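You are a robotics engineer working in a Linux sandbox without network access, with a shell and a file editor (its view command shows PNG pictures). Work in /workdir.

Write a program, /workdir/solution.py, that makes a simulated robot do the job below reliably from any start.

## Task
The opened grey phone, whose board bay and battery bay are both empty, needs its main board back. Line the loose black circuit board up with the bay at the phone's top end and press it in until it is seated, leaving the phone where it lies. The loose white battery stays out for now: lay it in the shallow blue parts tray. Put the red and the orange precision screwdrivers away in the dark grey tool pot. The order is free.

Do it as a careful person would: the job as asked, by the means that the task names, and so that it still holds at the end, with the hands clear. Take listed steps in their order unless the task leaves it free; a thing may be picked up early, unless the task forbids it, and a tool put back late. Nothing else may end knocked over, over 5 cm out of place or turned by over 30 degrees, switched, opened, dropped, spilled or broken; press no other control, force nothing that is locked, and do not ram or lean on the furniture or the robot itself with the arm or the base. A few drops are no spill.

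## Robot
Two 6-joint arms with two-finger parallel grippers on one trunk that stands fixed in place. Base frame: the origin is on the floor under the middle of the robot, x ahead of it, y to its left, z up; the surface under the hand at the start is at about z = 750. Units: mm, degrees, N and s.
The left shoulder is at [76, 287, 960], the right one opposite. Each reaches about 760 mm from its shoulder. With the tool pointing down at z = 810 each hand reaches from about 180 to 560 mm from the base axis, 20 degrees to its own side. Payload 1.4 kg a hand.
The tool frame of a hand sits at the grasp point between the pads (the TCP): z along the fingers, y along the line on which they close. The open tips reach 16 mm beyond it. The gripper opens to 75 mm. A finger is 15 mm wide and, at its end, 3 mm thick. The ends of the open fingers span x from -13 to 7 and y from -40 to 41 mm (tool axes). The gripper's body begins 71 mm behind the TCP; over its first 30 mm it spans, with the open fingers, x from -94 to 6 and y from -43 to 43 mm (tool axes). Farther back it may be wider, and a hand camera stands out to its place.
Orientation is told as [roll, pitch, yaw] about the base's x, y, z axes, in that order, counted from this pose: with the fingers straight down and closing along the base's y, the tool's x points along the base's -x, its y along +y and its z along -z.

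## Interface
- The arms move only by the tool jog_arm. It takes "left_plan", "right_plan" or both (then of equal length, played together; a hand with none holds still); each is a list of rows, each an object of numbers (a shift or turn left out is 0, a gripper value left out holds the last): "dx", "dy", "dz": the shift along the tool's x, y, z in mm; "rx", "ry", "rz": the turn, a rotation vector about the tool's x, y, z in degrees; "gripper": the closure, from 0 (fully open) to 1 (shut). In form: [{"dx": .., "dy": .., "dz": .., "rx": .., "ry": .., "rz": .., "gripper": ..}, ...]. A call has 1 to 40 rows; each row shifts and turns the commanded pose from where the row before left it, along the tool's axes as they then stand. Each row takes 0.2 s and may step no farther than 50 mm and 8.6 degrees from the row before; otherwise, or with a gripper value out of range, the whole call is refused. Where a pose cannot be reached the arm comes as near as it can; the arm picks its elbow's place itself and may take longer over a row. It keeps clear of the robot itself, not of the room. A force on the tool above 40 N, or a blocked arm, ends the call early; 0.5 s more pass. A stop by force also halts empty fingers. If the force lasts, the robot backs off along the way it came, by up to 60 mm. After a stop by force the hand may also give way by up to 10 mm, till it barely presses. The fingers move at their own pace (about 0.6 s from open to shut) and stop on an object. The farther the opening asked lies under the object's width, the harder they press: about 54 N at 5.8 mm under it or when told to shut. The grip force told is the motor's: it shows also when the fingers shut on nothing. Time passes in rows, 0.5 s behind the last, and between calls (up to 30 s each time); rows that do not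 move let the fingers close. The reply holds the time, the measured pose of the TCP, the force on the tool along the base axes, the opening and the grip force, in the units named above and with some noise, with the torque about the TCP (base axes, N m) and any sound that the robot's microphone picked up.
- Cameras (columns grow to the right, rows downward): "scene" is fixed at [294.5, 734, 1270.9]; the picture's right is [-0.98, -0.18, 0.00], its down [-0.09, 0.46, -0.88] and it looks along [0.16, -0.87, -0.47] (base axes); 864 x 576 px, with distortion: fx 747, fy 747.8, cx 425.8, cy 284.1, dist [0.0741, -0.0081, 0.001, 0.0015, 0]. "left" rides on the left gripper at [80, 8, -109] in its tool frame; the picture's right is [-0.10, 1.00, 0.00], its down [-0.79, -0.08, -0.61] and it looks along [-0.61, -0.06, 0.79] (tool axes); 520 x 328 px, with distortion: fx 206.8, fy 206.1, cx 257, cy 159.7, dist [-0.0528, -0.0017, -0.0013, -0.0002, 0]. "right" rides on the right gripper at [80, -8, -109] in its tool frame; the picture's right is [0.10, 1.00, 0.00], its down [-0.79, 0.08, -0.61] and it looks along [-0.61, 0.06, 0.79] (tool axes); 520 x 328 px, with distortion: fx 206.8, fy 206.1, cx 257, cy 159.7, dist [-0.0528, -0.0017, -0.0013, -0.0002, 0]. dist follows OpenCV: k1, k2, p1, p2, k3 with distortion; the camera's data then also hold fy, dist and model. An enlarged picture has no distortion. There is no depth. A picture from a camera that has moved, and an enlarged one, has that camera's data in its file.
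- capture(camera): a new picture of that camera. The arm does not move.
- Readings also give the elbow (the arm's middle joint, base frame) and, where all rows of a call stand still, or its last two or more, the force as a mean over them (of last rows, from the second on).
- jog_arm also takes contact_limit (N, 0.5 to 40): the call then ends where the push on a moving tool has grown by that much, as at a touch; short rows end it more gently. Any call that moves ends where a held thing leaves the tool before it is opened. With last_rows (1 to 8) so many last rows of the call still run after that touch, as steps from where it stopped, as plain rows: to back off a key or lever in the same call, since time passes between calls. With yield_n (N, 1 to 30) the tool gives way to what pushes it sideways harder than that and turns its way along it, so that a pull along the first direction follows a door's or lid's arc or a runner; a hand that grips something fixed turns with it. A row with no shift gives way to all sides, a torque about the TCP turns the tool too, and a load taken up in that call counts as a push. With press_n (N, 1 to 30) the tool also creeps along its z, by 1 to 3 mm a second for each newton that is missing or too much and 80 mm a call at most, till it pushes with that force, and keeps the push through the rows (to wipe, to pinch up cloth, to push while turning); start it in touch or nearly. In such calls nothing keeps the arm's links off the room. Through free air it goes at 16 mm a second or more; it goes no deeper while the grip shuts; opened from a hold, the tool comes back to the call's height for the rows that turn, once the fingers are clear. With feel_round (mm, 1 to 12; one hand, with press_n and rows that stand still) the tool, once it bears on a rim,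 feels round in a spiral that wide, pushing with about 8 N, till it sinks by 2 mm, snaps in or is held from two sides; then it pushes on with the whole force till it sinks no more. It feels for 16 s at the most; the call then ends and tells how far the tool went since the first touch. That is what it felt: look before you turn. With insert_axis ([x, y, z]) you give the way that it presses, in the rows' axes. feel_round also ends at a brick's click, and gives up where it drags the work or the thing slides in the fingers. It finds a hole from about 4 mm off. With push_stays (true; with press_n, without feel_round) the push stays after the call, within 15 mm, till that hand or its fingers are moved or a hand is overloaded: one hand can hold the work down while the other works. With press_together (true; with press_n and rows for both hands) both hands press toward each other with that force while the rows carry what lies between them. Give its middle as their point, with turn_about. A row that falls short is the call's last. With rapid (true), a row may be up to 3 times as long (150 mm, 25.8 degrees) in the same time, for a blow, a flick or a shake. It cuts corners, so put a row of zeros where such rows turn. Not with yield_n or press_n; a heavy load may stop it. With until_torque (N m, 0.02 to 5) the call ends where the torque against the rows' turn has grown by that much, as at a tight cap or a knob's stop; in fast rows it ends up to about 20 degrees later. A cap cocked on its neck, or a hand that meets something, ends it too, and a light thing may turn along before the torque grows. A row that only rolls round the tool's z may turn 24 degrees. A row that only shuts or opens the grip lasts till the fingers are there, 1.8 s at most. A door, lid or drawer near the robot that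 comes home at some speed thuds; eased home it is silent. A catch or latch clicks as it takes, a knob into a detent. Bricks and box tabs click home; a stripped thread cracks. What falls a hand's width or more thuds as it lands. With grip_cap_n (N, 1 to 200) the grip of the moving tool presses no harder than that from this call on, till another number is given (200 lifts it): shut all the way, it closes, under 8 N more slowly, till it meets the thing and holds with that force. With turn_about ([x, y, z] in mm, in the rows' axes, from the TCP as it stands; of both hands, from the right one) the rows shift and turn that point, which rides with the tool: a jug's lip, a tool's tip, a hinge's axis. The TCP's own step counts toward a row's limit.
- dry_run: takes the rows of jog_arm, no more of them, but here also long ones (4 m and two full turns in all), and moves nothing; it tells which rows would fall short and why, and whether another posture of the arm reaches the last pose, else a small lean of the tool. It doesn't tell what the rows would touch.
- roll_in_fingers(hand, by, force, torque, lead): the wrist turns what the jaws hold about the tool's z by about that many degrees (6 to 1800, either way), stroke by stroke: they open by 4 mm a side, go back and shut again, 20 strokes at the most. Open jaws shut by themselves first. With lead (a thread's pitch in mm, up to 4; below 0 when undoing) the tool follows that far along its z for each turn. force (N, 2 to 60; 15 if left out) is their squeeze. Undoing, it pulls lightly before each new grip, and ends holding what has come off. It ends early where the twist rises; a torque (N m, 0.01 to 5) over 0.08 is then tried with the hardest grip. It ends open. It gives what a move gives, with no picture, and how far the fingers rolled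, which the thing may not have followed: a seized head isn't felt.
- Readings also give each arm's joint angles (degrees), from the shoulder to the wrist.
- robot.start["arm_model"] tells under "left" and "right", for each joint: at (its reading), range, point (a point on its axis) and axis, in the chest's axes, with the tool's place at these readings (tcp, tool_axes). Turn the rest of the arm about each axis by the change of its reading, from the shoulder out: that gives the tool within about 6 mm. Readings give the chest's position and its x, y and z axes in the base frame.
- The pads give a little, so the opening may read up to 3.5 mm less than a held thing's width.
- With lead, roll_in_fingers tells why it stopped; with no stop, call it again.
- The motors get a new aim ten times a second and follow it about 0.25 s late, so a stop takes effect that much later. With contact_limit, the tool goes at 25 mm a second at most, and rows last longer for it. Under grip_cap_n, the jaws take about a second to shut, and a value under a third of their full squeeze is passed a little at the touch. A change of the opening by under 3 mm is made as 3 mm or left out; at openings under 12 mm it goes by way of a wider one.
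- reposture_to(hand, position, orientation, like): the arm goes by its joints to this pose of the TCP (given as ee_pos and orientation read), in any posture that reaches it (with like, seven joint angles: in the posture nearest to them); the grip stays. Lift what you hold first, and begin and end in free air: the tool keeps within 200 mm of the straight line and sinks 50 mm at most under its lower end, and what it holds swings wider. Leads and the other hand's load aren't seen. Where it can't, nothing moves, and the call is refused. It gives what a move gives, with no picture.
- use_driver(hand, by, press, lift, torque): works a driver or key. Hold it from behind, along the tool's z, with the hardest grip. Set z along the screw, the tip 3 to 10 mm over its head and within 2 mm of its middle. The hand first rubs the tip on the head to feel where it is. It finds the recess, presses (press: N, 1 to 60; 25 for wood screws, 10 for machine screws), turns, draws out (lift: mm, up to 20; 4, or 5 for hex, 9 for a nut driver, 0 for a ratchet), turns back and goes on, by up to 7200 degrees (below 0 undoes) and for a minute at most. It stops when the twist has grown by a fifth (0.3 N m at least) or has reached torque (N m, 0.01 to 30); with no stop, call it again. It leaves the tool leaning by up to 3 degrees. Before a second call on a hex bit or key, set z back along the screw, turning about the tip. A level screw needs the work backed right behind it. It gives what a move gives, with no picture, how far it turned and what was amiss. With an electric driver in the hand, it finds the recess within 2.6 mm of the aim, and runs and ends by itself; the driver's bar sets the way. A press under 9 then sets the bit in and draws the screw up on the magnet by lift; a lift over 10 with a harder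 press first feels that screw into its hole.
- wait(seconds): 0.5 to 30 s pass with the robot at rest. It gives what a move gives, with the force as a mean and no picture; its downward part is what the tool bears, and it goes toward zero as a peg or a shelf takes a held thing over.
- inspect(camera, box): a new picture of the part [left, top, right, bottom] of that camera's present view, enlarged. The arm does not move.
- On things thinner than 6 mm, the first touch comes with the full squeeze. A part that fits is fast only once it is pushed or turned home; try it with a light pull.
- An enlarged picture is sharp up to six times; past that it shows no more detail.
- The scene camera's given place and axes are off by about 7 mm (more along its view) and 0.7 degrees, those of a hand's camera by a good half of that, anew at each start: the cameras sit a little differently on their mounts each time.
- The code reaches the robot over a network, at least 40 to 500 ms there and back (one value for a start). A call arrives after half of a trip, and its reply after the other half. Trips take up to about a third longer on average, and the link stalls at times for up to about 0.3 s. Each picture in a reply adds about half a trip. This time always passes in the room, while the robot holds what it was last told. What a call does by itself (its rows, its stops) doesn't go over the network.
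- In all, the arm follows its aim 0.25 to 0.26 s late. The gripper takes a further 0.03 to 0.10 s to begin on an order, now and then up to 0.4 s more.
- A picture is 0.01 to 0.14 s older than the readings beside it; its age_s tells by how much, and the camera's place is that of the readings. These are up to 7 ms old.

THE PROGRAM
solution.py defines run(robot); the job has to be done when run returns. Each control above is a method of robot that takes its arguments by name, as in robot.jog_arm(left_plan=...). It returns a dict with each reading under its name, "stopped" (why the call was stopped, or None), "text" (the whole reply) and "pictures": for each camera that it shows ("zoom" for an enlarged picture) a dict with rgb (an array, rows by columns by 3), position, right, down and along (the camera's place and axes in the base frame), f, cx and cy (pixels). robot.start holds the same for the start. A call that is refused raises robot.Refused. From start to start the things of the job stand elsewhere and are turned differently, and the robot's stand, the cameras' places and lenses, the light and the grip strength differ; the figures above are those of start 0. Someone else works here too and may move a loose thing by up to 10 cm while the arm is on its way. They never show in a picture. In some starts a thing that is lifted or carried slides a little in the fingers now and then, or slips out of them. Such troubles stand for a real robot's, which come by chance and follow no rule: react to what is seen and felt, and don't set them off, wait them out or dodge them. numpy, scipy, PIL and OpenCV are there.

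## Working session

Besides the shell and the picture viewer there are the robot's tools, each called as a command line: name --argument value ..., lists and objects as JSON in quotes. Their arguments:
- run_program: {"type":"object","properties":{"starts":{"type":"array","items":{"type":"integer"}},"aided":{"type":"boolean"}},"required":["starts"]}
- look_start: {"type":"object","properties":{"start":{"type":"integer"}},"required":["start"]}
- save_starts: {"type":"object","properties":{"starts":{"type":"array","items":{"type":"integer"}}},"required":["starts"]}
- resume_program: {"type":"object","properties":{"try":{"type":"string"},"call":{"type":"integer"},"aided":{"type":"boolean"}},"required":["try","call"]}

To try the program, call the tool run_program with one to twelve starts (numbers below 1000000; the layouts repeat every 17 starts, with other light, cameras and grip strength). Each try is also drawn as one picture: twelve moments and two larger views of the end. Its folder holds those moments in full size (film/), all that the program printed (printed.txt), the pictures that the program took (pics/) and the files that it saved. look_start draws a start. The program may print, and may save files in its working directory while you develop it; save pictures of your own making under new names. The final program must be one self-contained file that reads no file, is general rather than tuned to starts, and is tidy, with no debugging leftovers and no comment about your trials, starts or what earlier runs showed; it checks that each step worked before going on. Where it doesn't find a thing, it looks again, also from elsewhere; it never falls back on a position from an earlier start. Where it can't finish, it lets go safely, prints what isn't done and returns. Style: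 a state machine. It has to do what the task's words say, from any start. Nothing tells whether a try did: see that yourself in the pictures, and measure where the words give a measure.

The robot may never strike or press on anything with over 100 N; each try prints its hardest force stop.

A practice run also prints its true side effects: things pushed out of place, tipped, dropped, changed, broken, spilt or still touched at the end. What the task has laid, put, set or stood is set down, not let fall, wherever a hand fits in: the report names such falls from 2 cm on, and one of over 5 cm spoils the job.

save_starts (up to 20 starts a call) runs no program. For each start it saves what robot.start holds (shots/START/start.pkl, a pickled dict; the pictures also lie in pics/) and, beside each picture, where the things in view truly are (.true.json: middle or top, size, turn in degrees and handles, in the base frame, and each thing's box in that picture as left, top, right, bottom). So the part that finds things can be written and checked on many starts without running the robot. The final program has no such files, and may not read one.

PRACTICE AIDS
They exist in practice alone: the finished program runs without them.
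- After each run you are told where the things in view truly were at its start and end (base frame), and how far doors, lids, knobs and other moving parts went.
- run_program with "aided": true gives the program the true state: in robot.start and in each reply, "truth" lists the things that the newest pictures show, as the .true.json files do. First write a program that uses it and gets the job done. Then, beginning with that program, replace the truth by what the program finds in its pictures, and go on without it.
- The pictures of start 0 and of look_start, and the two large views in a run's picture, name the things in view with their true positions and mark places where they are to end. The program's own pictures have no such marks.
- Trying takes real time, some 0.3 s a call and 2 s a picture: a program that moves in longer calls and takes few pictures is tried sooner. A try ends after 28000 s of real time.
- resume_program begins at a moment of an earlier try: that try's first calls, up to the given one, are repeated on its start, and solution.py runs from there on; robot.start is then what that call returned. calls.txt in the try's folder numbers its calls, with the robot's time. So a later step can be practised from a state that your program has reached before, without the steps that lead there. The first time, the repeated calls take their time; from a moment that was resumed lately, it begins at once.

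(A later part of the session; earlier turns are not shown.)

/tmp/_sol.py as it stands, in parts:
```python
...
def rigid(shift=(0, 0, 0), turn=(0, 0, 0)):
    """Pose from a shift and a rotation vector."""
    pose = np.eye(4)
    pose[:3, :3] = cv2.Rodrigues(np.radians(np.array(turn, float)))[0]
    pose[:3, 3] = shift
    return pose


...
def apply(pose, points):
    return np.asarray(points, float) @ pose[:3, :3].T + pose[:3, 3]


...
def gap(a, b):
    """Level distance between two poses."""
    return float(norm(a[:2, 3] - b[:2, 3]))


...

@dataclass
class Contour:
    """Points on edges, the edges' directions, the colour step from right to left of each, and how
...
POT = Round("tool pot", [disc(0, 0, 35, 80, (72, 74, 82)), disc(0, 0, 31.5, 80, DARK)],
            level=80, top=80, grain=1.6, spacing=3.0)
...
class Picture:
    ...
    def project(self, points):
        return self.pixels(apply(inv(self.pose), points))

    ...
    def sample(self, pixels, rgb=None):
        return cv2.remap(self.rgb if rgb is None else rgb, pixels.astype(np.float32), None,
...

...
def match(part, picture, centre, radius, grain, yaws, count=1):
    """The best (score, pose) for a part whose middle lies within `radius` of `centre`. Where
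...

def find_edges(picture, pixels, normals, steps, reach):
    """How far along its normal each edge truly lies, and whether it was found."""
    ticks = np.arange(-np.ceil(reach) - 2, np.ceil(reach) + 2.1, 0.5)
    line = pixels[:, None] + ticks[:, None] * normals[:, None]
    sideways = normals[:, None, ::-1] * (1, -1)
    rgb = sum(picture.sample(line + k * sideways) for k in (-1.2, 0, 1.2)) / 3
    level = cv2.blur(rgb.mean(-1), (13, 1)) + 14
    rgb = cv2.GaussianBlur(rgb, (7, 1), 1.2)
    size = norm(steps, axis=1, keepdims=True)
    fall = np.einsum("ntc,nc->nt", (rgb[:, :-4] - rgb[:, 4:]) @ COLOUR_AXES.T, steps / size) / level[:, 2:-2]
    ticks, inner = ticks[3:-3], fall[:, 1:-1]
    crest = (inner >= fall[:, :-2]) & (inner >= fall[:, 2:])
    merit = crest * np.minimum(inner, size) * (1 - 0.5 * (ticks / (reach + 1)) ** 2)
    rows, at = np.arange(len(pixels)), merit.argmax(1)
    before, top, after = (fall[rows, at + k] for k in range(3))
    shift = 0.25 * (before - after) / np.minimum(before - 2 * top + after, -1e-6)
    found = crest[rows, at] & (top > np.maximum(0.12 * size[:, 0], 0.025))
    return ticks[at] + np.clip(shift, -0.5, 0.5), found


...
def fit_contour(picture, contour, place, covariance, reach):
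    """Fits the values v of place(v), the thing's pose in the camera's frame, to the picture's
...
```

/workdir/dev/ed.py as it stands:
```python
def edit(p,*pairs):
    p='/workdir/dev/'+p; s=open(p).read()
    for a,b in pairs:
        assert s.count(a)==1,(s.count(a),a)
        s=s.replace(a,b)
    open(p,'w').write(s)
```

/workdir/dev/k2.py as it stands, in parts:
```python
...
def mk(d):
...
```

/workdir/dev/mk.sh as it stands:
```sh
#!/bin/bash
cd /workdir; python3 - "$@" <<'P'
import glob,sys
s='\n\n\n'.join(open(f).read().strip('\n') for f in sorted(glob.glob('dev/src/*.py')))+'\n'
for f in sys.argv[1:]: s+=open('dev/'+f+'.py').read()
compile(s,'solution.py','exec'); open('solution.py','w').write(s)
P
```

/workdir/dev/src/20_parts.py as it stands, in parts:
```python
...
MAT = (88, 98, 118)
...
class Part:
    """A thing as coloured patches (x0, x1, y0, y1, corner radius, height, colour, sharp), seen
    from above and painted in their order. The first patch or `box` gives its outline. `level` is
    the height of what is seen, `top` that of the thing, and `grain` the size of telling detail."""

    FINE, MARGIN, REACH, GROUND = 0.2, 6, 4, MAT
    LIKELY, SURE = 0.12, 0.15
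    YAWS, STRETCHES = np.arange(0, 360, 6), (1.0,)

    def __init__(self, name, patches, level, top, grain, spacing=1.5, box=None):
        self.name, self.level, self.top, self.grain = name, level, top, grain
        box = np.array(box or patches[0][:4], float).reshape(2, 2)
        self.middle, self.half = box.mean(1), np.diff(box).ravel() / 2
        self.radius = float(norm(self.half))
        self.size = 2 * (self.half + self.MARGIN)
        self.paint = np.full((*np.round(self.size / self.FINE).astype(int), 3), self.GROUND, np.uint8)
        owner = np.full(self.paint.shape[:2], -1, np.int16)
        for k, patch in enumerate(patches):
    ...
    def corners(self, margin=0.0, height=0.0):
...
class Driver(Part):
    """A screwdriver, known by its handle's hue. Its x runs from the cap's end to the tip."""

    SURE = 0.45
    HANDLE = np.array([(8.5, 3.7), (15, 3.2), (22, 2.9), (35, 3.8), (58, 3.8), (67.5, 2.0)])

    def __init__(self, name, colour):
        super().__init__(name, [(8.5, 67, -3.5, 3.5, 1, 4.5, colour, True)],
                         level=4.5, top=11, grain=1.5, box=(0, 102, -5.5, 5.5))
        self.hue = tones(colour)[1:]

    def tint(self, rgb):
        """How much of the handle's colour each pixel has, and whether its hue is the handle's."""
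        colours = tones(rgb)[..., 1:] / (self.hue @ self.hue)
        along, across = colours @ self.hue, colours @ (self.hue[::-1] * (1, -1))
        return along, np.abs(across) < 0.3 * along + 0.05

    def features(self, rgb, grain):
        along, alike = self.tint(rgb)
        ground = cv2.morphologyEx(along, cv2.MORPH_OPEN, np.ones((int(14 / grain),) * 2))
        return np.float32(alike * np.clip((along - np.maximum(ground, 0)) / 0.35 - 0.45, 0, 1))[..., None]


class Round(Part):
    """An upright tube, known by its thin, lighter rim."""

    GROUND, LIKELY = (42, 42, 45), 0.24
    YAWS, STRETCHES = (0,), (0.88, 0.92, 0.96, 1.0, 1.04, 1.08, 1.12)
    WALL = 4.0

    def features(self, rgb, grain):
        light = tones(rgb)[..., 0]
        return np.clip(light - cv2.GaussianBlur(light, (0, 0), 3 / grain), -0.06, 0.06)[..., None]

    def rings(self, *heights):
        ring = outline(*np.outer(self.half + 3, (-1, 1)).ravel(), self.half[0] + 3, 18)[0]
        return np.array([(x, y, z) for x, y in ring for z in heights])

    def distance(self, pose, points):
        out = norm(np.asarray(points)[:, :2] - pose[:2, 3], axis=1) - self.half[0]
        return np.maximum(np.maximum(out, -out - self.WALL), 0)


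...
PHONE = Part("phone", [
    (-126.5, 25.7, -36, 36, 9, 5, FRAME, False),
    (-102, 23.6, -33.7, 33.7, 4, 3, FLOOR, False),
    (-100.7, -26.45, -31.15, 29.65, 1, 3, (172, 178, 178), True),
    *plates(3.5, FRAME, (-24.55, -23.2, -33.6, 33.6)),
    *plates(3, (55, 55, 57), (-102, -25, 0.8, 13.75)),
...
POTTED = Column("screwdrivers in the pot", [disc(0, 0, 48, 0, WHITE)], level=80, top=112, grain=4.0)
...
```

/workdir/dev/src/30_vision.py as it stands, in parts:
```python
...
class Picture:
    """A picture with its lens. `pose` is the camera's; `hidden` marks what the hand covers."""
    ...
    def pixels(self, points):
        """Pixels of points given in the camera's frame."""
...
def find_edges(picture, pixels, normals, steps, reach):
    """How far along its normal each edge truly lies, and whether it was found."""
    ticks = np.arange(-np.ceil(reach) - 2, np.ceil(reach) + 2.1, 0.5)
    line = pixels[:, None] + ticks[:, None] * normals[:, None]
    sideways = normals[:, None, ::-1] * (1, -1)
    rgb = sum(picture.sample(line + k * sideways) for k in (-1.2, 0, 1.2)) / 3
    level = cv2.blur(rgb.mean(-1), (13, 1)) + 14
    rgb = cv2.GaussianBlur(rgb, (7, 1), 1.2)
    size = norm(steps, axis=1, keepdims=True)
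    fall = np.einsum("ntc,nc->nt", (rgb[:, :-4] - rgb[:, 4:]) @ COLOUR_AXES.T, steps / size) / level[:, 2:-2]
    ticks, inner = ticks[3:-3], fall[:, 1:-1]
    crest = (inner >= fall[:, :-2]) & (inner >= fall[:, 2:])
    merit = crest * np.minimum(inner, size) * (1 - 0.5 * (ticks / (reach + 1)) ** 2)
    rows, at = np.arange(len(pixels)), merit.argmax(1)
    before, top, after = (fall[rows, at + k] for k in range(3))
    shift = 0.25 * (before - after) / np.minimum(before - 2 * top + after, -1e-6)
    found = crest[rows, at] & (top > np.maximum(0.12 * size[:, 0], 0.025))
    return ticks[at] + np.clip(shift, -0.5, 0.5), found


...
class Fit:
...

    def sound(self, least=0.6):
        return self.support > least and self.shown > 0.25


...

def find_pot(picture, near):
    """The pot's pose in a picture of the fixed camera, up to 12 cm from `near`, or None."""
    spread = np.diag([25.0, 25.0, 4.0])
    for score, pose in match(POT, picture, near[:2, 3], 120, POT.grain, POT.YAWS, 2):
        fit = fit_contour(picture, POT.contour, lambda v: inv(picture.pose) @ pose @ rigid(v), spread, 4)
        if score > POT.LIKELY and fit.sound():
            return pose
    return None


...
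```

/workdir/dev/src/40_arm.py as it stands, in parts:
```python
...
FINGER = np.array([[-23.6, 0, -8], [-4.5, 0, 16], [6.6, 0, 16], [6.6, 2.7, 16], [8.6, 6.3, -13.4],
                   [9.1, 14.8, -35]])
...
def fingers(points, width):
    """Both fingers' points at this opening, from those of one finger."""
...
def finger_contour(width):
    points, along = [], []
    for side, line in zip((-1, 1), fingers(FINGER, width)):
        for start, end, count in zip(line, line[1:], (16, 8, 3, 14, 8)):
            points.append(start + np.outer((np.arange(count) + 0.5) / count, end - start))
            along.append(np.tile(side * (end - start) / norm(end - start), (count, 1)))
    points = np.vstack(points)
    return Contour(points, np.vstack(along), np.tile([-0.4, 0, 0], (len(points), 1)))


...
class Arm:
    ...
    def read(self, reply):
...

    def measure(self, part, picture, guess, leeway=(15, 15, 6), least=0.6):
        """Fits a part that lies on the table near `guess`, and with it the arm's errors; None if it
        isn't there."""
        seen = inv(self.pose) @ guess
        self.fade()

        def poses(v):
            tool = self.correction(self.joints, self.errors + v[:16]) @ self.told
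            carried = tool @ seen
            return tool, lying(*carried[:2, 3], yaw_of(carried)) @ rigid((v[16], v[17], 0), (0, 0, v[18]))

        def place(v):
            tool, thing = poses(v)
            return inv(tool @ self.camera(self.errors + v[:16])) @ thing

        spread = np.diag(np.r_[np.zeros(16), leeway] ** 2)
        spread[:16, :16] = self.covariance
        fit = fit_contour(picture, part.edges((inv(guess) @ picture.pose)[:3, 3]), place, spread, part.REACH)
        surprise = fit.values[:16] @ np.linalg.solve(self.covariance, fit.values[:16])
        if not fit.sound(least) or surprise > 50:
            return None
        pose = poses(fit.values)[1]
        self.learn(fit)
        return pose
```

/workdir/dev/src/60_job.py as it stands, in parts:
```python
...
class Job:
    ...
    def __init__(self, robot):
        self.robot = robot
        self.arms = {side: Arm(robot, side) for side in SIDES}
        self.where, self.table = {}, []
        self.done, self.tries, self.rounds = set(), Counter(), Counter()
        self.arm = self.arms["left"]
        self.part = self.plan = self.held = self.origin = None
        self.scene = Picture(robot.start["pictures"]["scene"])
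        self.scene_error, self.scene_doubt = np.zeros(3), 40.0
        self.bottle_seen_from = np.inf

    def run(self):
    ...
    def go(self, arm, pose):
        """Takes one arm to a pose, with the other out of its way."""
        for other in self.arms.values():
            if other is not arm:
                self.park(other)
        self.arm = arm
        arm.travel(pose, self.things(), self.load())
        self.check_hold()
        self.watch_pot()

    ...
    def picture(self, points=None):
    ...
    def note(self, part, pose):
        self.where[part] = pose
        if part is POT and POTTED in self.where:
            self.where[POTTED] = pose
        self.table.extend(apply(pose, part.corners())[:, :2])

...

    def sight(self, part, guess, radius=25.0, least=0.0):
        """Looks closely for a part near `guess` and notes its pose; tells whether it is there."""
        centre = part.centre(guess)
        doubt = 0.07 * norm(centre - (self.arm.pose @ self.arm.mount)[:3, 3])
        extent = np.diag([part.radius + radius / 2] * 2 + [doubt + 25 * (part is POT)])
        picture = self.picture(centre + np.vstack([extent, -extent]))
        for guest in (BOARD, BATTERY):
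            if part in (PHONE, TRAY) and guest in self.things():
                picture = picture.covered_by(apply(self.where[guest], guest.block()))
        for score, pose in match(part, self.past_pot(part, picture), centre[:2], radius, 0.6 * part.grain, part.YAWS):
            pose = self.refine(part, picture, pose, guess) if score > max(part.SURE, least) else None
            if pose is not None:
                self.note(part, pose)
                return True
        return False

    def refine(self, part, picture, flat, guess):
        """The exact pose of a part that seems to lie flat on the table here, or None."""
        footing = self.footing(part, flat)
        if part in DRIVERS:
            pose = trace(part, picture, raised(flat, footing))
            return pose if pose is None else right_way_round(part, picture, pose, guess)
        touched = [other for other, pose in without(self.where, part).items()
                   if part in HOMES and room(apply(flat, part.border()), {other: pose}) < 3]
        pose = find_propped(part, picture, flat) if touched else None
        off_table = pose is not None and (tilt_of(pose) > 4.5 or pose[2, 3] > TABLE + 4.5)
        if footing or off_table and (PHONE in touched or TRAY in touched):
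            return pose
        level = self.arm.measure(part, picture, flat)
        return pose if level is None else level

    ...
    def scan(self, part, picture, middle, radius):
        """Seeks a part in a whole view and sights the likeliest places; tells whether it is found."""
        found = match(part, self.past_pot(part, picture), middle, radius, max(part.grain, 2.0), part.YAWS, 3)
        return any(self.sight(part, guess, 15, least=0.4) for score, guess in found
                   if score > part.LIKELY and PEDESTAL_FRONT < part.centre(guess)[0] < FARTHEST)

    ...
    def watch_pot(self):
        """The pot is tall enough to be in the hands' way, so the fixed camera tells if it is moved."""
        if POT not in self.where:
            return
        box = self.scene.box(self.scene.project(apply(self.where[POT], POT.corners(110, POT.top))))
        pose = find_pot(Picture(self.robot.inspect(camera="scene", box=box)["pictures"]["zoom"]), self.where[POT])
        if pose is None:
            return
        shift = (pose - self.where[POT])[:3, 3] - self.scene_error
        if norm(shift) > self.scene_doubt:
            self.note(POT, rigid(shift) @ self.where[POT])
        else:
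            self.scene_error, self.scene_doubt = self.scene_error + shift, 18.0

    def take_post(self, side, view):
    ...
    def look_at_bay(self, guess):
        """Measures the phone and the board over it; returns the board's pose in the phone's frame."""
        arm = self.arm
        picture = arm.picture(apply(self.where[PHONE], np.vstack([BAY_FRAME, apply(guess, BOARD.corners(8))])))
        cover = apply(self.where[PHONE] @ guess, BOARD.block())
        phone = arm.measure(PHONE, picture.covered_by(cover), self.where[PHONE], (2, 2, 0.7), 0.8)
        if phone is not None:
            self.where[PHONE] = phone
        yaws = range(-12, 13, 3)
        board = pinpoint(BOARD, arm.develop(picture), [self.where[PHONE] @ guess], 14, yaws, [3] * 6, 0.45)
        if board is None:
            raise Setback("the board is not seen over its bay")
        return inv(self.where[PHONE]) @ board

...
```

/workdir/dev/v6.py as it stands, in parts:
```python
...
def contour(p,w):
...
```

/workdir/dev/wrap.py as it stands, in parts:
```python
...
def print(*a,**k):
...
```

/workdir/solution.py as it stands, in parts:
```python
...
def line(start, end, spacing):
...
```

```bash
cd /workdir/dev; cat > k4.py <<'E'
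import k2,lib,sys
from lib import *
np.set_printoptions(legacy='1.25')
src=lib._src
i=src.index('def find_edges'); j=src.index('@dataclass\nclass Fit')
code=src[i:j].replace("    ticks, inner = ticks[3:-3]","    if EITHER[0]: fall = np.where(OUT[:,None], np.abs(fall), fall)\n    ticks, inner = ticks[3:-3]")
lib.EITHER=[0]; lib.OUT=norm(POT.contour.points[:,:2],axis=1)>33
exec(code,lib.__dict__)
print(lib.OUT.mean(), POT.contour.steps[[0,-1]])
M=[]
for o in k2.D:
    run,i,scene,guess,found,T,d=o; pic=k2.mk(d)
    if scene: ms=match(POT,pic,guess[:2,3],120,POT.grain,POT.YAWS,2)
    else: ms=match(POT,pic,guess[:2,3],25 if found is None else 50,0.6*POT.grain,POT.YAWS)
    M.append(ms)
def stats(reach,ssp,hsp,show=6):
    R={0:([],[]),1:([],[])}
    for o,ms in zip(k2.D,M):
        pic=k2.mk(o[-1]); scene=o[2]
        for k,(s,pose) in enumerate(ms):
            sp=np.diag(np.square(ssp if scene else hsp))
            f=fit_contour(pic,POT.contour,lambda v: inv(pic.pose)@pose@rigid(v[:3],(v[3],v[4],0)),sp,reach)
            e=norm(pose[:2,3]-o[5]['centre'][:2])
            true=(k==0 and e<70 and s>0.24) if scene else e<(25 if o[4] is None else 70)
            R[scene][not true].append((round(f.support,2),round(s,2),round(e),o[0][1:3]+o[0][-3:],o[1]))
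    for sc in (0,1):
        t,f=R[sc]; print(' scene' if sc else ' hand',len(t),np.percentile([x[0] for x in t],[0,2,10,50]).round(2).tolist(),sorted(t)[:show]); print('   false',len(f),sorted(f,reverse=True)[:4])
for e in eval(sys.argv[1]):
    lib.EITHER[0]=e
    for reach in (4,2):
        print('either',e,'reach',reach); stats(reach,(20.,20,10,1,1),(15.,15,4,1.5,1.5))
E
(python3 k4.py "[0]" > /tmp/o1 2>&1 &  python3 k4.py "[1]" > /tmp/o2 2>&1; wait); cat /tmp/o1 /tmp/o2
```

```text
0.5289855072463768 [[ 0.27 -0.03 -0.08]
 [-0.25  0.    0.05]]
either 0 reach 4
 hand 188 [0.39, 0.51, 0.71, 0.85] [(0.39, 0.27, 5, '26t82', 134), (0.42, 0.3, 5, '26t82', 136), (0.46, 0.23, 4, '25t65', 393), (0.5, 0.28, 4, '26t82', 196), (0.51, 0.35, 5, '22t56', 174), (0.6, 0.22, 4, '20t48', 349)]
   false 102 [(0.3, 0.24, 94, '22t54', 22), (0.29, 0.22, 94, '22t54', 16), (0.28, 0.22, 95, '23t58', 12), (0.26, 0.19, 128, '26t72', 47)]
 scene 139 [0.25, 0.27, 0.61, 0.74] [(0.25, 0.36, 12, '25t63', 211), (0.26, 0.29, 31, '25t47', 211), (0.27, 0.24, 31, '23t58', 106), (0.27, 0.35, 25, '23t52', 204), (0.43, 0.39, 45, '25t64', 610), (0.54, 0.29, 22, '23t59', 221)]
   false 161 [(0.52, 0.25, 33, '26t83', 82), (0.47, 0.23, 24, '24t47', 316), (0.46, 0.29, 42, '26t80', 137), (0.45, 0.22, 146, '23t61', 177)]
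either 0 reach 2
 hand 188 [0.28, 0.43, 0.71, 0.84] [(0.28, 0.35, 5, '20t50', 406), (0.29, 0.33, 2, '20t50', 457), (0.33, 0.3, 5, '26t82', 136), (0.38, 0.27, 5, '26t82', 134), (0.45, 0.46, 26, '22t51', 152), (0.48, 0.34, 5, '22t56', 122)]
   false 102 [(0.3, 0.24, 94, '22t54', 22), (0.29, 0.22, 94, '22t54', 16), (0.26, 0.19, 128, '26t72', 47), (0.25, 0.22, 95, '23t58', 12)]
 scene 139 [0.18, 0.27, 0.61, 0.74] [(0.18, 0.24, 31, '23t58', 106), (0.25, 0.29, 31, '25t47', 211), (0.25, 0.36, 12, '25t63', 211), (0.27, 0.35, 25, '23t52', 204), (0.47, 0.39, 45, '25t64', 610), (0.51, 0.38, 22, '25t63', 180)]
   false 161 [(0.47, 0.29, 42, '26t80', 137), (0.46, 0.23, 24, '24t47', 316), (0.46, 0.22, 146, '23t61', 177), (0.45, 0.25, 33, '26t83', 82)]
0.5289855072463768 [[ 0.27 -0.03 -0.08]
 [-0.25  0.    0.05]]
either 1 reach 4
 hand 188 [0.36, 0.5, 0.75, 0.88] [(0.36, 0.35, 5, '22t56', 174), (0.41, 0.27, 5, '26t82', 134), (0.43, 0.3, 5, '26t82', 136), (0.49, 0.51, 24, '23t60', 128), (0.5, 0.63, 10, '26t82', 216), (0.51, 0.58, 5, '22t56', 110)]
   false 102 [(0.35, 0.19, 128, '26t72', 47), (0.33, 0.18, 667, '24t50', 24), (0.32, 0.24, 94, '22t54', 22), (0.31, 0.22, 94, '22t54', 16)]
 scene 139 [0.2, 0.28, 0.63, 0.82] [(0.2, 0.24, 31, '23t58', 106), (0.26, 0.35, 25, '23t52', 204), (0.27, 0.29, 31, '25t47', 211), (0.28, 0.36, 12, '25t63', 211), (0.54, 0.36, 69, '26t81', 225), (0.58, 0.35, 43, '26t80', 190)]
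   false 161 [(0.72, 0.25, 33, '26t83', 82), (0.57, 0.21, 146, '23t61', 220), (0.56, 0.22, 146, '23t61', 177), (0.47, 0.22, 64, '25t65', 309)]
either 1 reach 2
 hand 188 [0.34, 0.39, 0.75, 0.88] [(0.34, 0.27, 5, '26t82', 134), (0.37, 0.35, 5, '20t50', 406), (0.38, 0.34, 5, '22t56', 122), (0.38, 0.35, 5, '22t56', 174), (0.39, 0.28, 4, '26t82', 196), (0.41, 0.3, 5, '26t82', 136)]
   false 102 [(0.36, 0.19, 128, '26t72', 47), (0.32, 0.24, 94, '22t54', 22), (0.28, 0.22, 95, '23t58', 12), (0.27, 0.22, 94, '22t54', 16)]
 scene 139 [0.2, 0.26, 0.62, 0.81] [(0.2, 0.24, 31, '23t58', 106), (0.25, 0.35, 25, '23t52', 204), (0.25, 0.36, 12, '25t63', 211), (0.26, 0.29, 31, '25t47', 211), (0.54, 0.49, 69, '26t81', 29), (0.55, 0.44, 69, '26t81', 133)]
   false 161 [(0.75, 0.25, 33, '26t83', 82), (0.57, 0.21, 146, '23t61', 220), (0.53, 0.22, 146, '23t61', 177), (0.51, 0.23, 24, '24t47', 316)]
```

```bash
cd /workdir/dev; cat > k5.py <<'E'
import k2,lib,sys
from lib import *
np.set_printoptions(legacy='1.25')
def dim(pic,L,k):
    if L:
        pale=cv2.dilate(np.uint8(pic.rgb.max(-1)>L),np.ones((k,k)))>0
        pic.rgb=pic.rgb.copy(); pic.rgb[pale]=15
    return pic
def stats(L,kk,reach=4,ssp=(20.,20,10,1,1),hsp=(15.,15,4,1.5,1.5),show=6):
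    R={0:([],[]),1:([],[])}; rim=[]
    for o in k2.D:
        run,i,scene,guess,found,T,d=o; pic=dim(k2.mk(d),L,kk)
        if scene: ms=match(POT,pic,guess[:2,3],120,POT.grain,POT.YAWS,2)
        else: ms=match(POT,pic,guess[:2,3],25 if found is None else 50,0.6*POT.grain,POT.YAWS)
        if not L and found is not None and not scene:
            a=np.radians(np.arange(0,360,10)); px=pic.project(apply(found,np.c_[33.2*np.cos(a),33.2*np.sin(a),80+0*a])); rim.append(np.percentile(pic.sample(px[None]).max(-1),[50,90]))
        for k,(s,pose) in enumerate(ms):
            sp=np.diag(np.square(ssp if scene else hsp))
            f=fit_contour(pic,POT.contour,lambda v: inv(pic.pose)@pose@rigid(v[:3],(v[3],v[4],0)),sp,reach)
            e=norm(pose[:2,3]-o[5]['centre'][:2])
            true=(k==0 and e<70 and s>0.24) if scene else e<(25 if o[4] is None else 70)
            R[scene][not true].append((round(f.support,2),round(s,2),round(e),o[0][1:3]+o[0][-3:],o[1]))
    if rim: print('rim',np.percentile(rim,[0,50,95,100],axis=0).T)
    for sc in (0,1):
        t,f=R[sc]; print(' scene' if sc else ' hand',len(t),np.percentile([x[:2] for x in t],[0,2,10,50],axis=0).T.round(2).tolist(),sorted(t)[:show]); print('   false',len(f),sorted(f,reverse=True)[:3],max(x[1] for x in f))
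for L,k in eval(sys.argv[1]): print('L',L,k); stats(L,k)
E
(python3 k5.py "[(0,0),(120,3)]" > /tmp/o1 2>&1 &  python3 k5.py "[(140,3),(140,5)]" > /tmp/o2 2>&1; wait); cat /tmp/o1 /tmp/o2
```

```text
L 0 0
rim [[ 24.02  63.95 104.49 128.96]
 [ 38.8   97.98 159.59 201.32]]
 hand 188 [[0.39, 0.51, 0.71, 0.85], [0.22, 0.25, 0.35, 0.51]] [(0.39, 0.27, 5, '26t82', 134), (0.42, 0.3, 5, '26t82', 136), (0.46, 0.23, 4, '25t65', 393), (0.5, 0.28, 4, '26t82', 196), (0.51, 0.35, 5, '22t56', 174), (0.6, 0.22, 4, '20t48', 349)]
   false 102 [(0.3, 0.24, 94, '22t54', 22), (0.29, 0.22, 94, '22t54', 16), (0.28, 0.22, 95, '23t58', 12)] 0.24
 scene 139 [[0.25, 0.27, 0.61, 0.74], [0.24, 0.31, 0.36, 0.49]] [(0.25, 0.36, 12, '25t63', 211), (0.26, 0.29, 31, '25t47', 211), (0.27, 0.24, 31, '23t58', 106), (0.27, 0.35, 25, '23t52', 204), (0.43, 0.39, 45, '25t64', 610), (0.54, 0.29, 22, '23t59', 221)]
   false 161 [(0.52, 0.25, 33, '26t83', 82), (0.47, 0.23, 24, '24t47', 316), (0.46, 0.29, 42, '26t80', 137)] 0.33
L 120 3
 hand 188 [[0.24, 0.31, 0.41, 0.75], [0.18, 0.2, 0.24, 0.4]] [(0.24, 0.41, 13, '26t79', 122), (0.28, 0.25, 3, '23t61', 158), (0.29, 0.27, 1, '23t61', 216), (0.3, 0.29, 7, '20t62', 452), (0.32, 0.24, 7, '22t52', 129), (0.32, 0.42, 6, '20t62', 440)]
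   false 102 [(0.28, 0.23, 95, '23t58', 12), (0.26, 0.19, 128, '26t72', 47), (0.26, 0.19, 94, '22t54', 22)] 0.23
 scene 139 [[0.25, 0.39, 0.62, 0.74], [0.27, 0.29, 0.35, 0.47]] [(0.25, 0.36, 12, '25t63', 211), (0.26, 0.29, 31, '25t47', 211), (0.27, 0.35, 25, '23t52', 204), (0.43, 0.39, 45, '25t64', 610), (0.52, 0.29, 14, '23t53', 146), (0.52, 0.29, 33, '26t83', 82)]
   false 161 [(0.46, 0.27, 42, '26t80', 137), (0.42, 0.24, 104, '26t72', 110), (0.42, 0.24, 63, '25t65', 378)] 0.33
L 140 3
 hand 188 [[0.34, 0.41, 0.67, 0.79], [0.21, 0.27, 0.3, 0.42]] [(0.34, 0.27, 3, '26t79', 165), (0.34, 0.28, 9, '26t79', 136), (0.36, 0.38, 9, '26t79', 122), (0.37, 0.24, 9, '26t79', 181), (0.43, 0.39, 14, '24t62', 36), (0.43, 0.41, 10, '24t62', 298)]
   false 102 [(0.29, 0.23, 94, '22t54', 22), (0.28, 0.23, 95, '23t58', 12), (0.28, 0.17, 234, '20t50', 16)] 0.24
 scene 139 [[0.25, 0.39, 0.62, 0.75], [0.24, 0.33, 0.36, 0.49]] [(0.25, 0.36, 12, '25t63', 211), (0.26, 0.29, 31, '25t47', 211), (0.27, 0.35, 25, '23t52', 204), (0.43, 0.24, 63, '25t65', 258), (0.43, 0.39, 45, '25t64', 610), (0.58, 0.33, 22, '23t59', 221)]
   false 161 [(0.52, 0.26, 33, '26t83', 82), (0.46, 0.28, 42, '26t80', 137), (0.44, 0.31, 104, '26t72', 110)] 0.33
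L 140 5
 hand 188 [[0.33, 0.38, 0.64, 0.78], [0.21, 0.24, 0.28, 0.41]] [(0.33, 0.27, 9, '26t79', 136), (0.35, 0.27, 3, '26t79', 165), (0.35, 0.39, 9, '24t62', 298), (0.35, 0.39, 9, '26t79', 122), (0.39, 0.31, 8, '23t61', 37), (0.39, 0.38, 6, '20t62', 440)]
   false 102 [(0.3, 0.22, 94, '22t54', 22), (0.28, 0.23, 95, '23t58', 12), (0.26, 0.22, 98, '22t54', 16)] 0.24
 scene 140 [[0.25, 0.36, 0.61, 0.74], [0.24, 0.3, 0.35, 0.48]] [(0.25, 0.36, 12, '25t63', 211), (0.26, 0.29, 31, '25t47', 211), (0.27, 0.35, 25, '23t52', 204), (0.38, 0.24, 63, '25t65', 258), (0.43, 0.39, 45, '25t64', 610), (0.52, 0.27, 33, '26t83', 82)]
   false 160 [(0.45, 0.27, 42, '26t80', 137), (0.44, 0.27, 104, '26t72', 110), (0.4, 0.23, 63, '25t65', 378)] 0.33
```

```bash
cd /workdir/dev; cat > k6.py <<'E'
import k2,lib,sys
from lib import *
np.set_printoptions(legacy='1.25')
out=[]
for o in k2.D:
    run,i,scene,guess,found,T,d=o; pic=k2.mk(d)
    if scene: continue
    for s,pose in match(POT,pic,guess[:2,3],25 if found is None else 50,0.6*POT.grain,POT.YAWS):
        sups=[]
        for sh in ((0,0),(2.5,0),(-2.5,0),(0,2.5),(0,-2.5)):
            p=pose@rigid((*sh,0))
            sups.append(round(fit_contour(pic,POT.contour,lambda v: inv(pic.pose)@p@rigid(v[:3],(v[3],v[4],0)),np.diag(np.square((15.,15,4,1.5,1.5))),4).support,2))
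            if sups[0]>0.7: break
        e=norm(pose[:2,3]-T['centre'][:2]); out.append((e<(25 if found is None else 70),max(sups),sups,round(s,2),run,i))
for r in sorted(o for o in out if o[0] and o[2][0]<0.66): print(r)
print(sorted((o for o in out if not o[0]),reverse=True)[:3])
E
python3 k6.py
```

```text
(True, 0.55, [0.39, 0.31, 0.38, 0.55, 0.39], 0.27, '026_start82', 134)
(True, 0.57, [0.42, 0.29, 0.41, 0.57, 0.41], 0.3, '026_start82', 136)
(True, 0.6, [0.6, 0.4, 0.59, 0.6, 0.52], 0.22, '020_start48', 349)
(True, 0.62, [0.46, 0.27, 0.62, 0.62, 0.46], 0.23, '025_start65', 393)
(True, 0.64, [0.5, 0.5, 0.64, 0.64, 0.5], 0.28, '026_start82', 196)
(True, 0.64, [0.64, 0.63, 0.64, 0.64, 0.52], 0.27, '024_start48', 182)
(True, 0.65, [0.65, 0.51, 0.65, 0.65, 0.41], 0.25, '025_start65', 188)
(True, 0.65, [0.65, 0.65, 0.65, 0.65, 0.65], 0.58, '022_start51', 112)
(True, 0.67, [0.51, 0.24, 0.67, 0.67, 0.53], 0.35, '022_start56', 174)
(True, 0.67, [0.65, 0.67, 0.65, 0.67, 0.55], 0.28, '020_start48', 290)
[(False, 0.33, [0.29, 0.3, 0.29, 0.29, 0.33], 0.22, '022_start54', 16), (False, 0.3, [0.3, 0.3, 0.29, 0.3, 0.3], 0.24, '022_start54', 22), (False, 0.29, [0.28, 0.25, 0.22, 0.21, 0.29], 0.22, '023_start58', 12)]
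```

```bash
cd /workdir/dev; cat > /tmp/e2.py <<'E'
import sys; sys.path.insert(0,'/workdir/dev')
from ed import edit
edit('src/20_parts.py',
("""    the height of what is seen, `top` that of the thing, and `grain` the size of telling detail.\"\"\"

    FINE, MARGIN, REACH, GROUND = 0.2, 6, 4, MAT
    LIKELY, SURE = 0.12, 0.15
""","""    the height of what is seen, `top` that of the thing, and `grain` the size of telling detail.
    A match must score LIKELY in a whole view to earn a close look, and there KNOWN at the thing's
    last place or NEW elsewhere; then the share SUPPORT of its edges must be found.\"\"\"

    FINE, MARGIN, REACH, GROUND = 0.2, 6, 4, MAT
    LIKELY, KNOWN, NEW, SUPPORT = 0.12, 0.15, 0.4, 0.6
"""),
("    SURE = 0.45\n","    KNOWN = NEW = 0.45\n"),
("    GROUND, LIKELY = (42, 42, 45), 0.24\n","    GROUND = (42, 42, 45)\n    LIKELY, NEW, SUPPORT = 0.24, 0.2, 0.5\n"))
edit('src/30_vision.py',
("    def sound(self, least=0.6):","    def sound(self, least):"),
("""def find_pot(picture, near):
    \"\"\"The pot's pose in a picture of the fixed camera, up to 12 cm from `near`, or None.\"\"\"
    spread = np.diag([25.0, 25.0, 4.0])
    for score, pose in match(POT, picture, near[:2, 3], 120, POT.grain, POT.YAWS, 2):
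        fit = fit_contour(picture, POT.contour, lambda v: inv(picture.pose) @ pose @ rigid(v), spread, 4)
        if score > POT.LIKELY and fit.sound():
            return pose
    return None
""","""def rim_support(picture, pose, spread):
    \"\"\"The share of the pot's rim that a fit from this pose finds.\"\"\"
    return fit_contour(picture, POT.contour, lambda v: inv(picture.pose) @ pose @ rigid(v[:3], (*v[3:], 0)),
                       np.diag(np.square(spread)), POT.REACH).support


def on_rim(picture, pose):
    \"\"\"The pose near this one from which a fit doesn't mix up the two edges of the pot's rim.\"\"\"
    starts = [pose @ rigid((x, y, 0)) for x, y in ((0, 0), (2.5, 0), (-2.5, 0), (0, 2.5), (0, -2.5))]
    return max(starts, key=lambda start: rim_support(picture, start, (15, 15, 4, 1.5, 1.5)))


def find_pot(picture, near):
    \"\"\"The pot's pose in a picture of the fixed camera, up to 12 cm from `near`, or None.\"\"\"
    return next((pose for score, pose in match(POT, picture, near[:2, 3], 120, POT.grain, POT.YAWS, 2)
                 if score > POT.LIKELY and rim_support(picture, pose, (20, 20, 10, 1, 1)) > 0.58), None)
"""))
edit('src/40_arm.py',
("def measure(self, part, picture, guess, leeway=(15, 15, 6), least=0.6):","def measure(self, part, picture, guess, least, leeway=(15, 15, 6)):"))
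edit('src/60_job.py',
("""        self.scene_error, self.scene_doubt = np.zeros(3), 40.0
        self.bottle_seen_from = np.inf
""","""        self.pot_in_scene, self.bottle_seen_from = None, np.inf
"""),
("""        for other in self.arms.values():
            if other is not arm:
""","""        if self.pot_in_scene is None:
            self.watch_pot()
        for other in self.arms.values():
            if other is not arm:
"""),
("""        self.where[part] = pose
        if part is POT and POTTED in self.where:
""","""        if part is POT and (POT not in self.where or gap(pose, self.where[POT]) > 35):
            self.pot_in_scene = None
        self.where[part] = pose
        if part is POT and POTTED in self.where:
"""),
("def sight(self, part, guess, radius=25.0, least=0.0):","def sight(self, part, guess, radius=25.0, new=False):"),
("if score > max(part.SURE, least) else None","if score > (part.NEW if new else part.KNOWN) else None"),
("self.sight(part, guess, 15, least=0.4)","self.sight(part, guess, 15, new=True)"),
("        level = self.arm.measure(part, picture, flat)\n","        level = self.arm.measure(part, picture, on_rim(picture, flat) if part is POT else flat, part.SUPPORT)\n"),
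("self.where[PHONE], (2, 2, 0.7), 0.8)","self.where[PHONE], 0.8, (2, 2, 0.7))"),
("""        box = self.scene.box(self.scene.project(apply(self.where[POT], POT.corners(110, POT.top))))
        pose = find_pot(Picture(self.robot.inspect(camera="scene", box=box)["pictures"]["zoom"]), self.where[POT])
        if pose is None:
            return
        shift = (pose - self.where[POT])[:3, 3] - self.scene_error
        if norm(shift) > self.scene_doubt:
            self.note(POT, rigid(shift) @ self.where[POT])
        else:
            self.scene_error, self.scene_doubt = self.scene_error + shift, 18.0
""","""        before = self.pot_in_scene
        near = self.where[POT] if before is None else before
        box = self.scene.box(self.scene.project(apply(near, POT.corners(110, POT.top))))
        pose = find_pot(Picture(self.robot.inspect(camera="scene", box=box)["pictures"]["zoom"]), near)
        if pose is not None:
            if before is not None and gap(pose, before) > 18:
                self.note(POT, rigid((pose - before)[:3, 3]) @ self.where[POT])
            self.pot_in_scene = pose
"""))
E
python3 /tmp/e2.py; grep -n "sound(\|SURE\|\.measure(" src/*.py; cd ..; dev/mk.sh wrap; grep -h scenepot runs/026_start81/dev.txt | cut -c1-120 | head -12;  grep -h "tool pot" runs/026_start81/dev.txt | cut -c1-170
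```

```text
src/30_vision.py:144:    def sound(self, least):
src/30_vision.py:193:            if fit.sound(least):
src/40_arm.py:387:        if not fit.sound(least) or surprise > 50:
src/60_job.py:164:        level = self.arm.measure(part, picture, on_rim(picture, flat) if part is POT else flat, part.SUPPORT)
src/60_job.py:264:        phone = arm.measure(PHONE, picture.covered_by(cover), self.where[PHONE], 0.8, (2, 2, 0.7))
 29   scenepot False m 0.49 sup 0.34 sh 1.00 
 32   scenepot False m 0.35 sup 0.14 sh 1.00 
 44   scenepot False m 0.45 sup 0.31 sh 1.00 
101   scenepot False m 0.45 sup 0.32 sh 1.00 
122   scenepot False m 0.44 sup 0.33 sh 1.00 
133   scenepot False m 0.44 sup 0.30 sh 1.00 
148   scenepot False m 0.50 sup 0.30 sh 1.00 
152   scenepot False m 0.43 sup 0.27 sh 1.00 
162   scenepot False m 0.38 sup 0.13 sh 0.92 
167   scenepot False m 0.43 sup 0.25 sh 1.00 
179   scenepot False m 0.42 sup 0.25 sh 1.00 
190   scenepot False m 0.41 sup 0.30 sh 1.00 
 11    wide tool pot 0.26(373,-132) 0.24(523,63) 0.22(521,125)
 12   sight l tool pot NO m 0.18 None [ 373.6 -132.2  830. ]
 13    wide tool pot 0.21(339,233) 0.20(341,161) 0.20(309,77)
 14    wide tool pot 0.24(383,-120) 0.21(315,-60) 0.20(315,-172)
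 15   sight l tool pot NO m 0.19 None [ 383.6 -120.2  830. ]
 16    wide tool pot 0.21(339,233) 0.18(511,399) 0.17(449,309)
 20    wide tool pot 0.23(210,130) 0.21(358,-175) 0.21(528,-69)
 21    wide tool pot 0.20(302,-129) 0.20(376,-193) 0.17(304,-81)
 22    wide tool pot 0.20(450,-347) 0.19(332,-405) 0.19(374,-341)
 23    wide tool pot 0.20(348,182) 0.19(300,-101) 0.19(346,106)
 26    wide tool pot 0.59(600,254) 0.29(566,346) 0.23(588,134)
 27   sight l tool pot OK m 0.72 sup 0.95 sh 1.00 X1 [607.1 254.8 750.0 | 0.0 0.0 -2.3]err [11.1  0.8] true [596, 254, 790] y-73 t0
149   sight l tool pot OK m 0.73 sup 0.88 sh 1.00 X1 [610.9 258.7 750.0 | 0.0 0.0 2.9]err [14.9  4.7] true [596, 254, 790] y-73 t0
163   sight l tool pot OK m 0.43 sup 0.84 sh 1.00 X0 [610.7 258.1 750.0 | 0.0 0.0 1.0]err [13.7  4.1] true [597, 254, 790] y-74 t0
207   sight l tool pot OK m 0.40 sup 0.83 sh 1.00 X0 [609.6 257.0 750.0 | 0.0 0.0 1.6]err [12.6  3. ] true [597, 254, 790] y-74 t0
221   sight l tool pot OK m 0.42 sup 0.83 sh 1.00 X0 [611.3 257.9 750.0 | 0.0 0.0 1.4]err [14.3  3.9] true [597, 254, 790] y-73 t0
```

```bash
cd /workdir/dev; cat > /tmp/e3.py <<'E'
import sys; sys.path.insert(0,'/workdir/dev')
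from ed import edit
edit('src/30_vision.py',
("    line = pixels[:, None] + ticks[:, None] * normals[:, None]\n","    probes = pixels[:, None] + ticks[:, None] * normals[:, None]\n"),
("picture.sample(line + k * sideways)","picture.sample(probes + k * sideways)"))
edit('src/40_arm.py',
("""    for side, line in zip((-1, 1), fingers(FINGER, width)):
        for start, end, count in zip(line, line[1:], (16, 8, 3, 14, 8)):""","""    for side, corners in zip((-1, 1), fingers(FINGER, width)):
        for start, end, count in zip(corners, corners[1:], (16, 8, 3, 14, 8)):"""))
E
python3 /tmp/e3.py; cd ..; dev/mk.sh; cat > dev/lint.py <<'E'
import ast,re,collections
s=open('/workdir/solution.py').read(); t=ast.parse(s)
words=collections.Counter(re.findall(r'[A-Za-z_]\w*',re.sub(r'"""[\s\S]*?"""|#.*','',s)))
for n in ast.walk(t):
    names=[]
    if isinstance(n,(ast.FunctionDef,ast.ClassDef)): names=[n.name]
    elif isinstance(n,ast.Name) and isinstance(n.ctx,ast.Store): names=[n.id]
    elif isinstance(n,ast.Attribute) and isinstance(n.ctx,ast.Store): names=[n.attr]
    elif isinstance(n,ast.alias): names=[n.asname or n.name]
    for k in names:
        if words[k]<2 and k!='_': print('once',k)
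    if isinstance(n,ast.FunctionDef):
        loads={m.id for m in ast.walk(n) if isinstance(m,ast.Name) and isinstance(m.ctx,ast.Load)}
        st={m.id for m in ast.walk(n) if isinstance(m,ast.Name) and isinstance(m.ctx,ast.Store)}|{a.arg for a in n.args.args}
        u=st-loads-{'_','self'}
        if u: print('unused',n.name,u)
        top={m.name for m in t.body if isinstance(m,(ast.FunctionDef,ast.ClassDef))}
        if st&top: print('shadow',n.name,st&top)
for i,l in enumerate(s.split('\n')):
    if len(l)>120: print('long',i+1,len(l))
print(len(s.split('\n')),'lines')
E
python3 dev/lint.py; dev/mk.sh wrap
```

```text
unused edges {'eye'}
unused features {'grain'}
1905 lines
```

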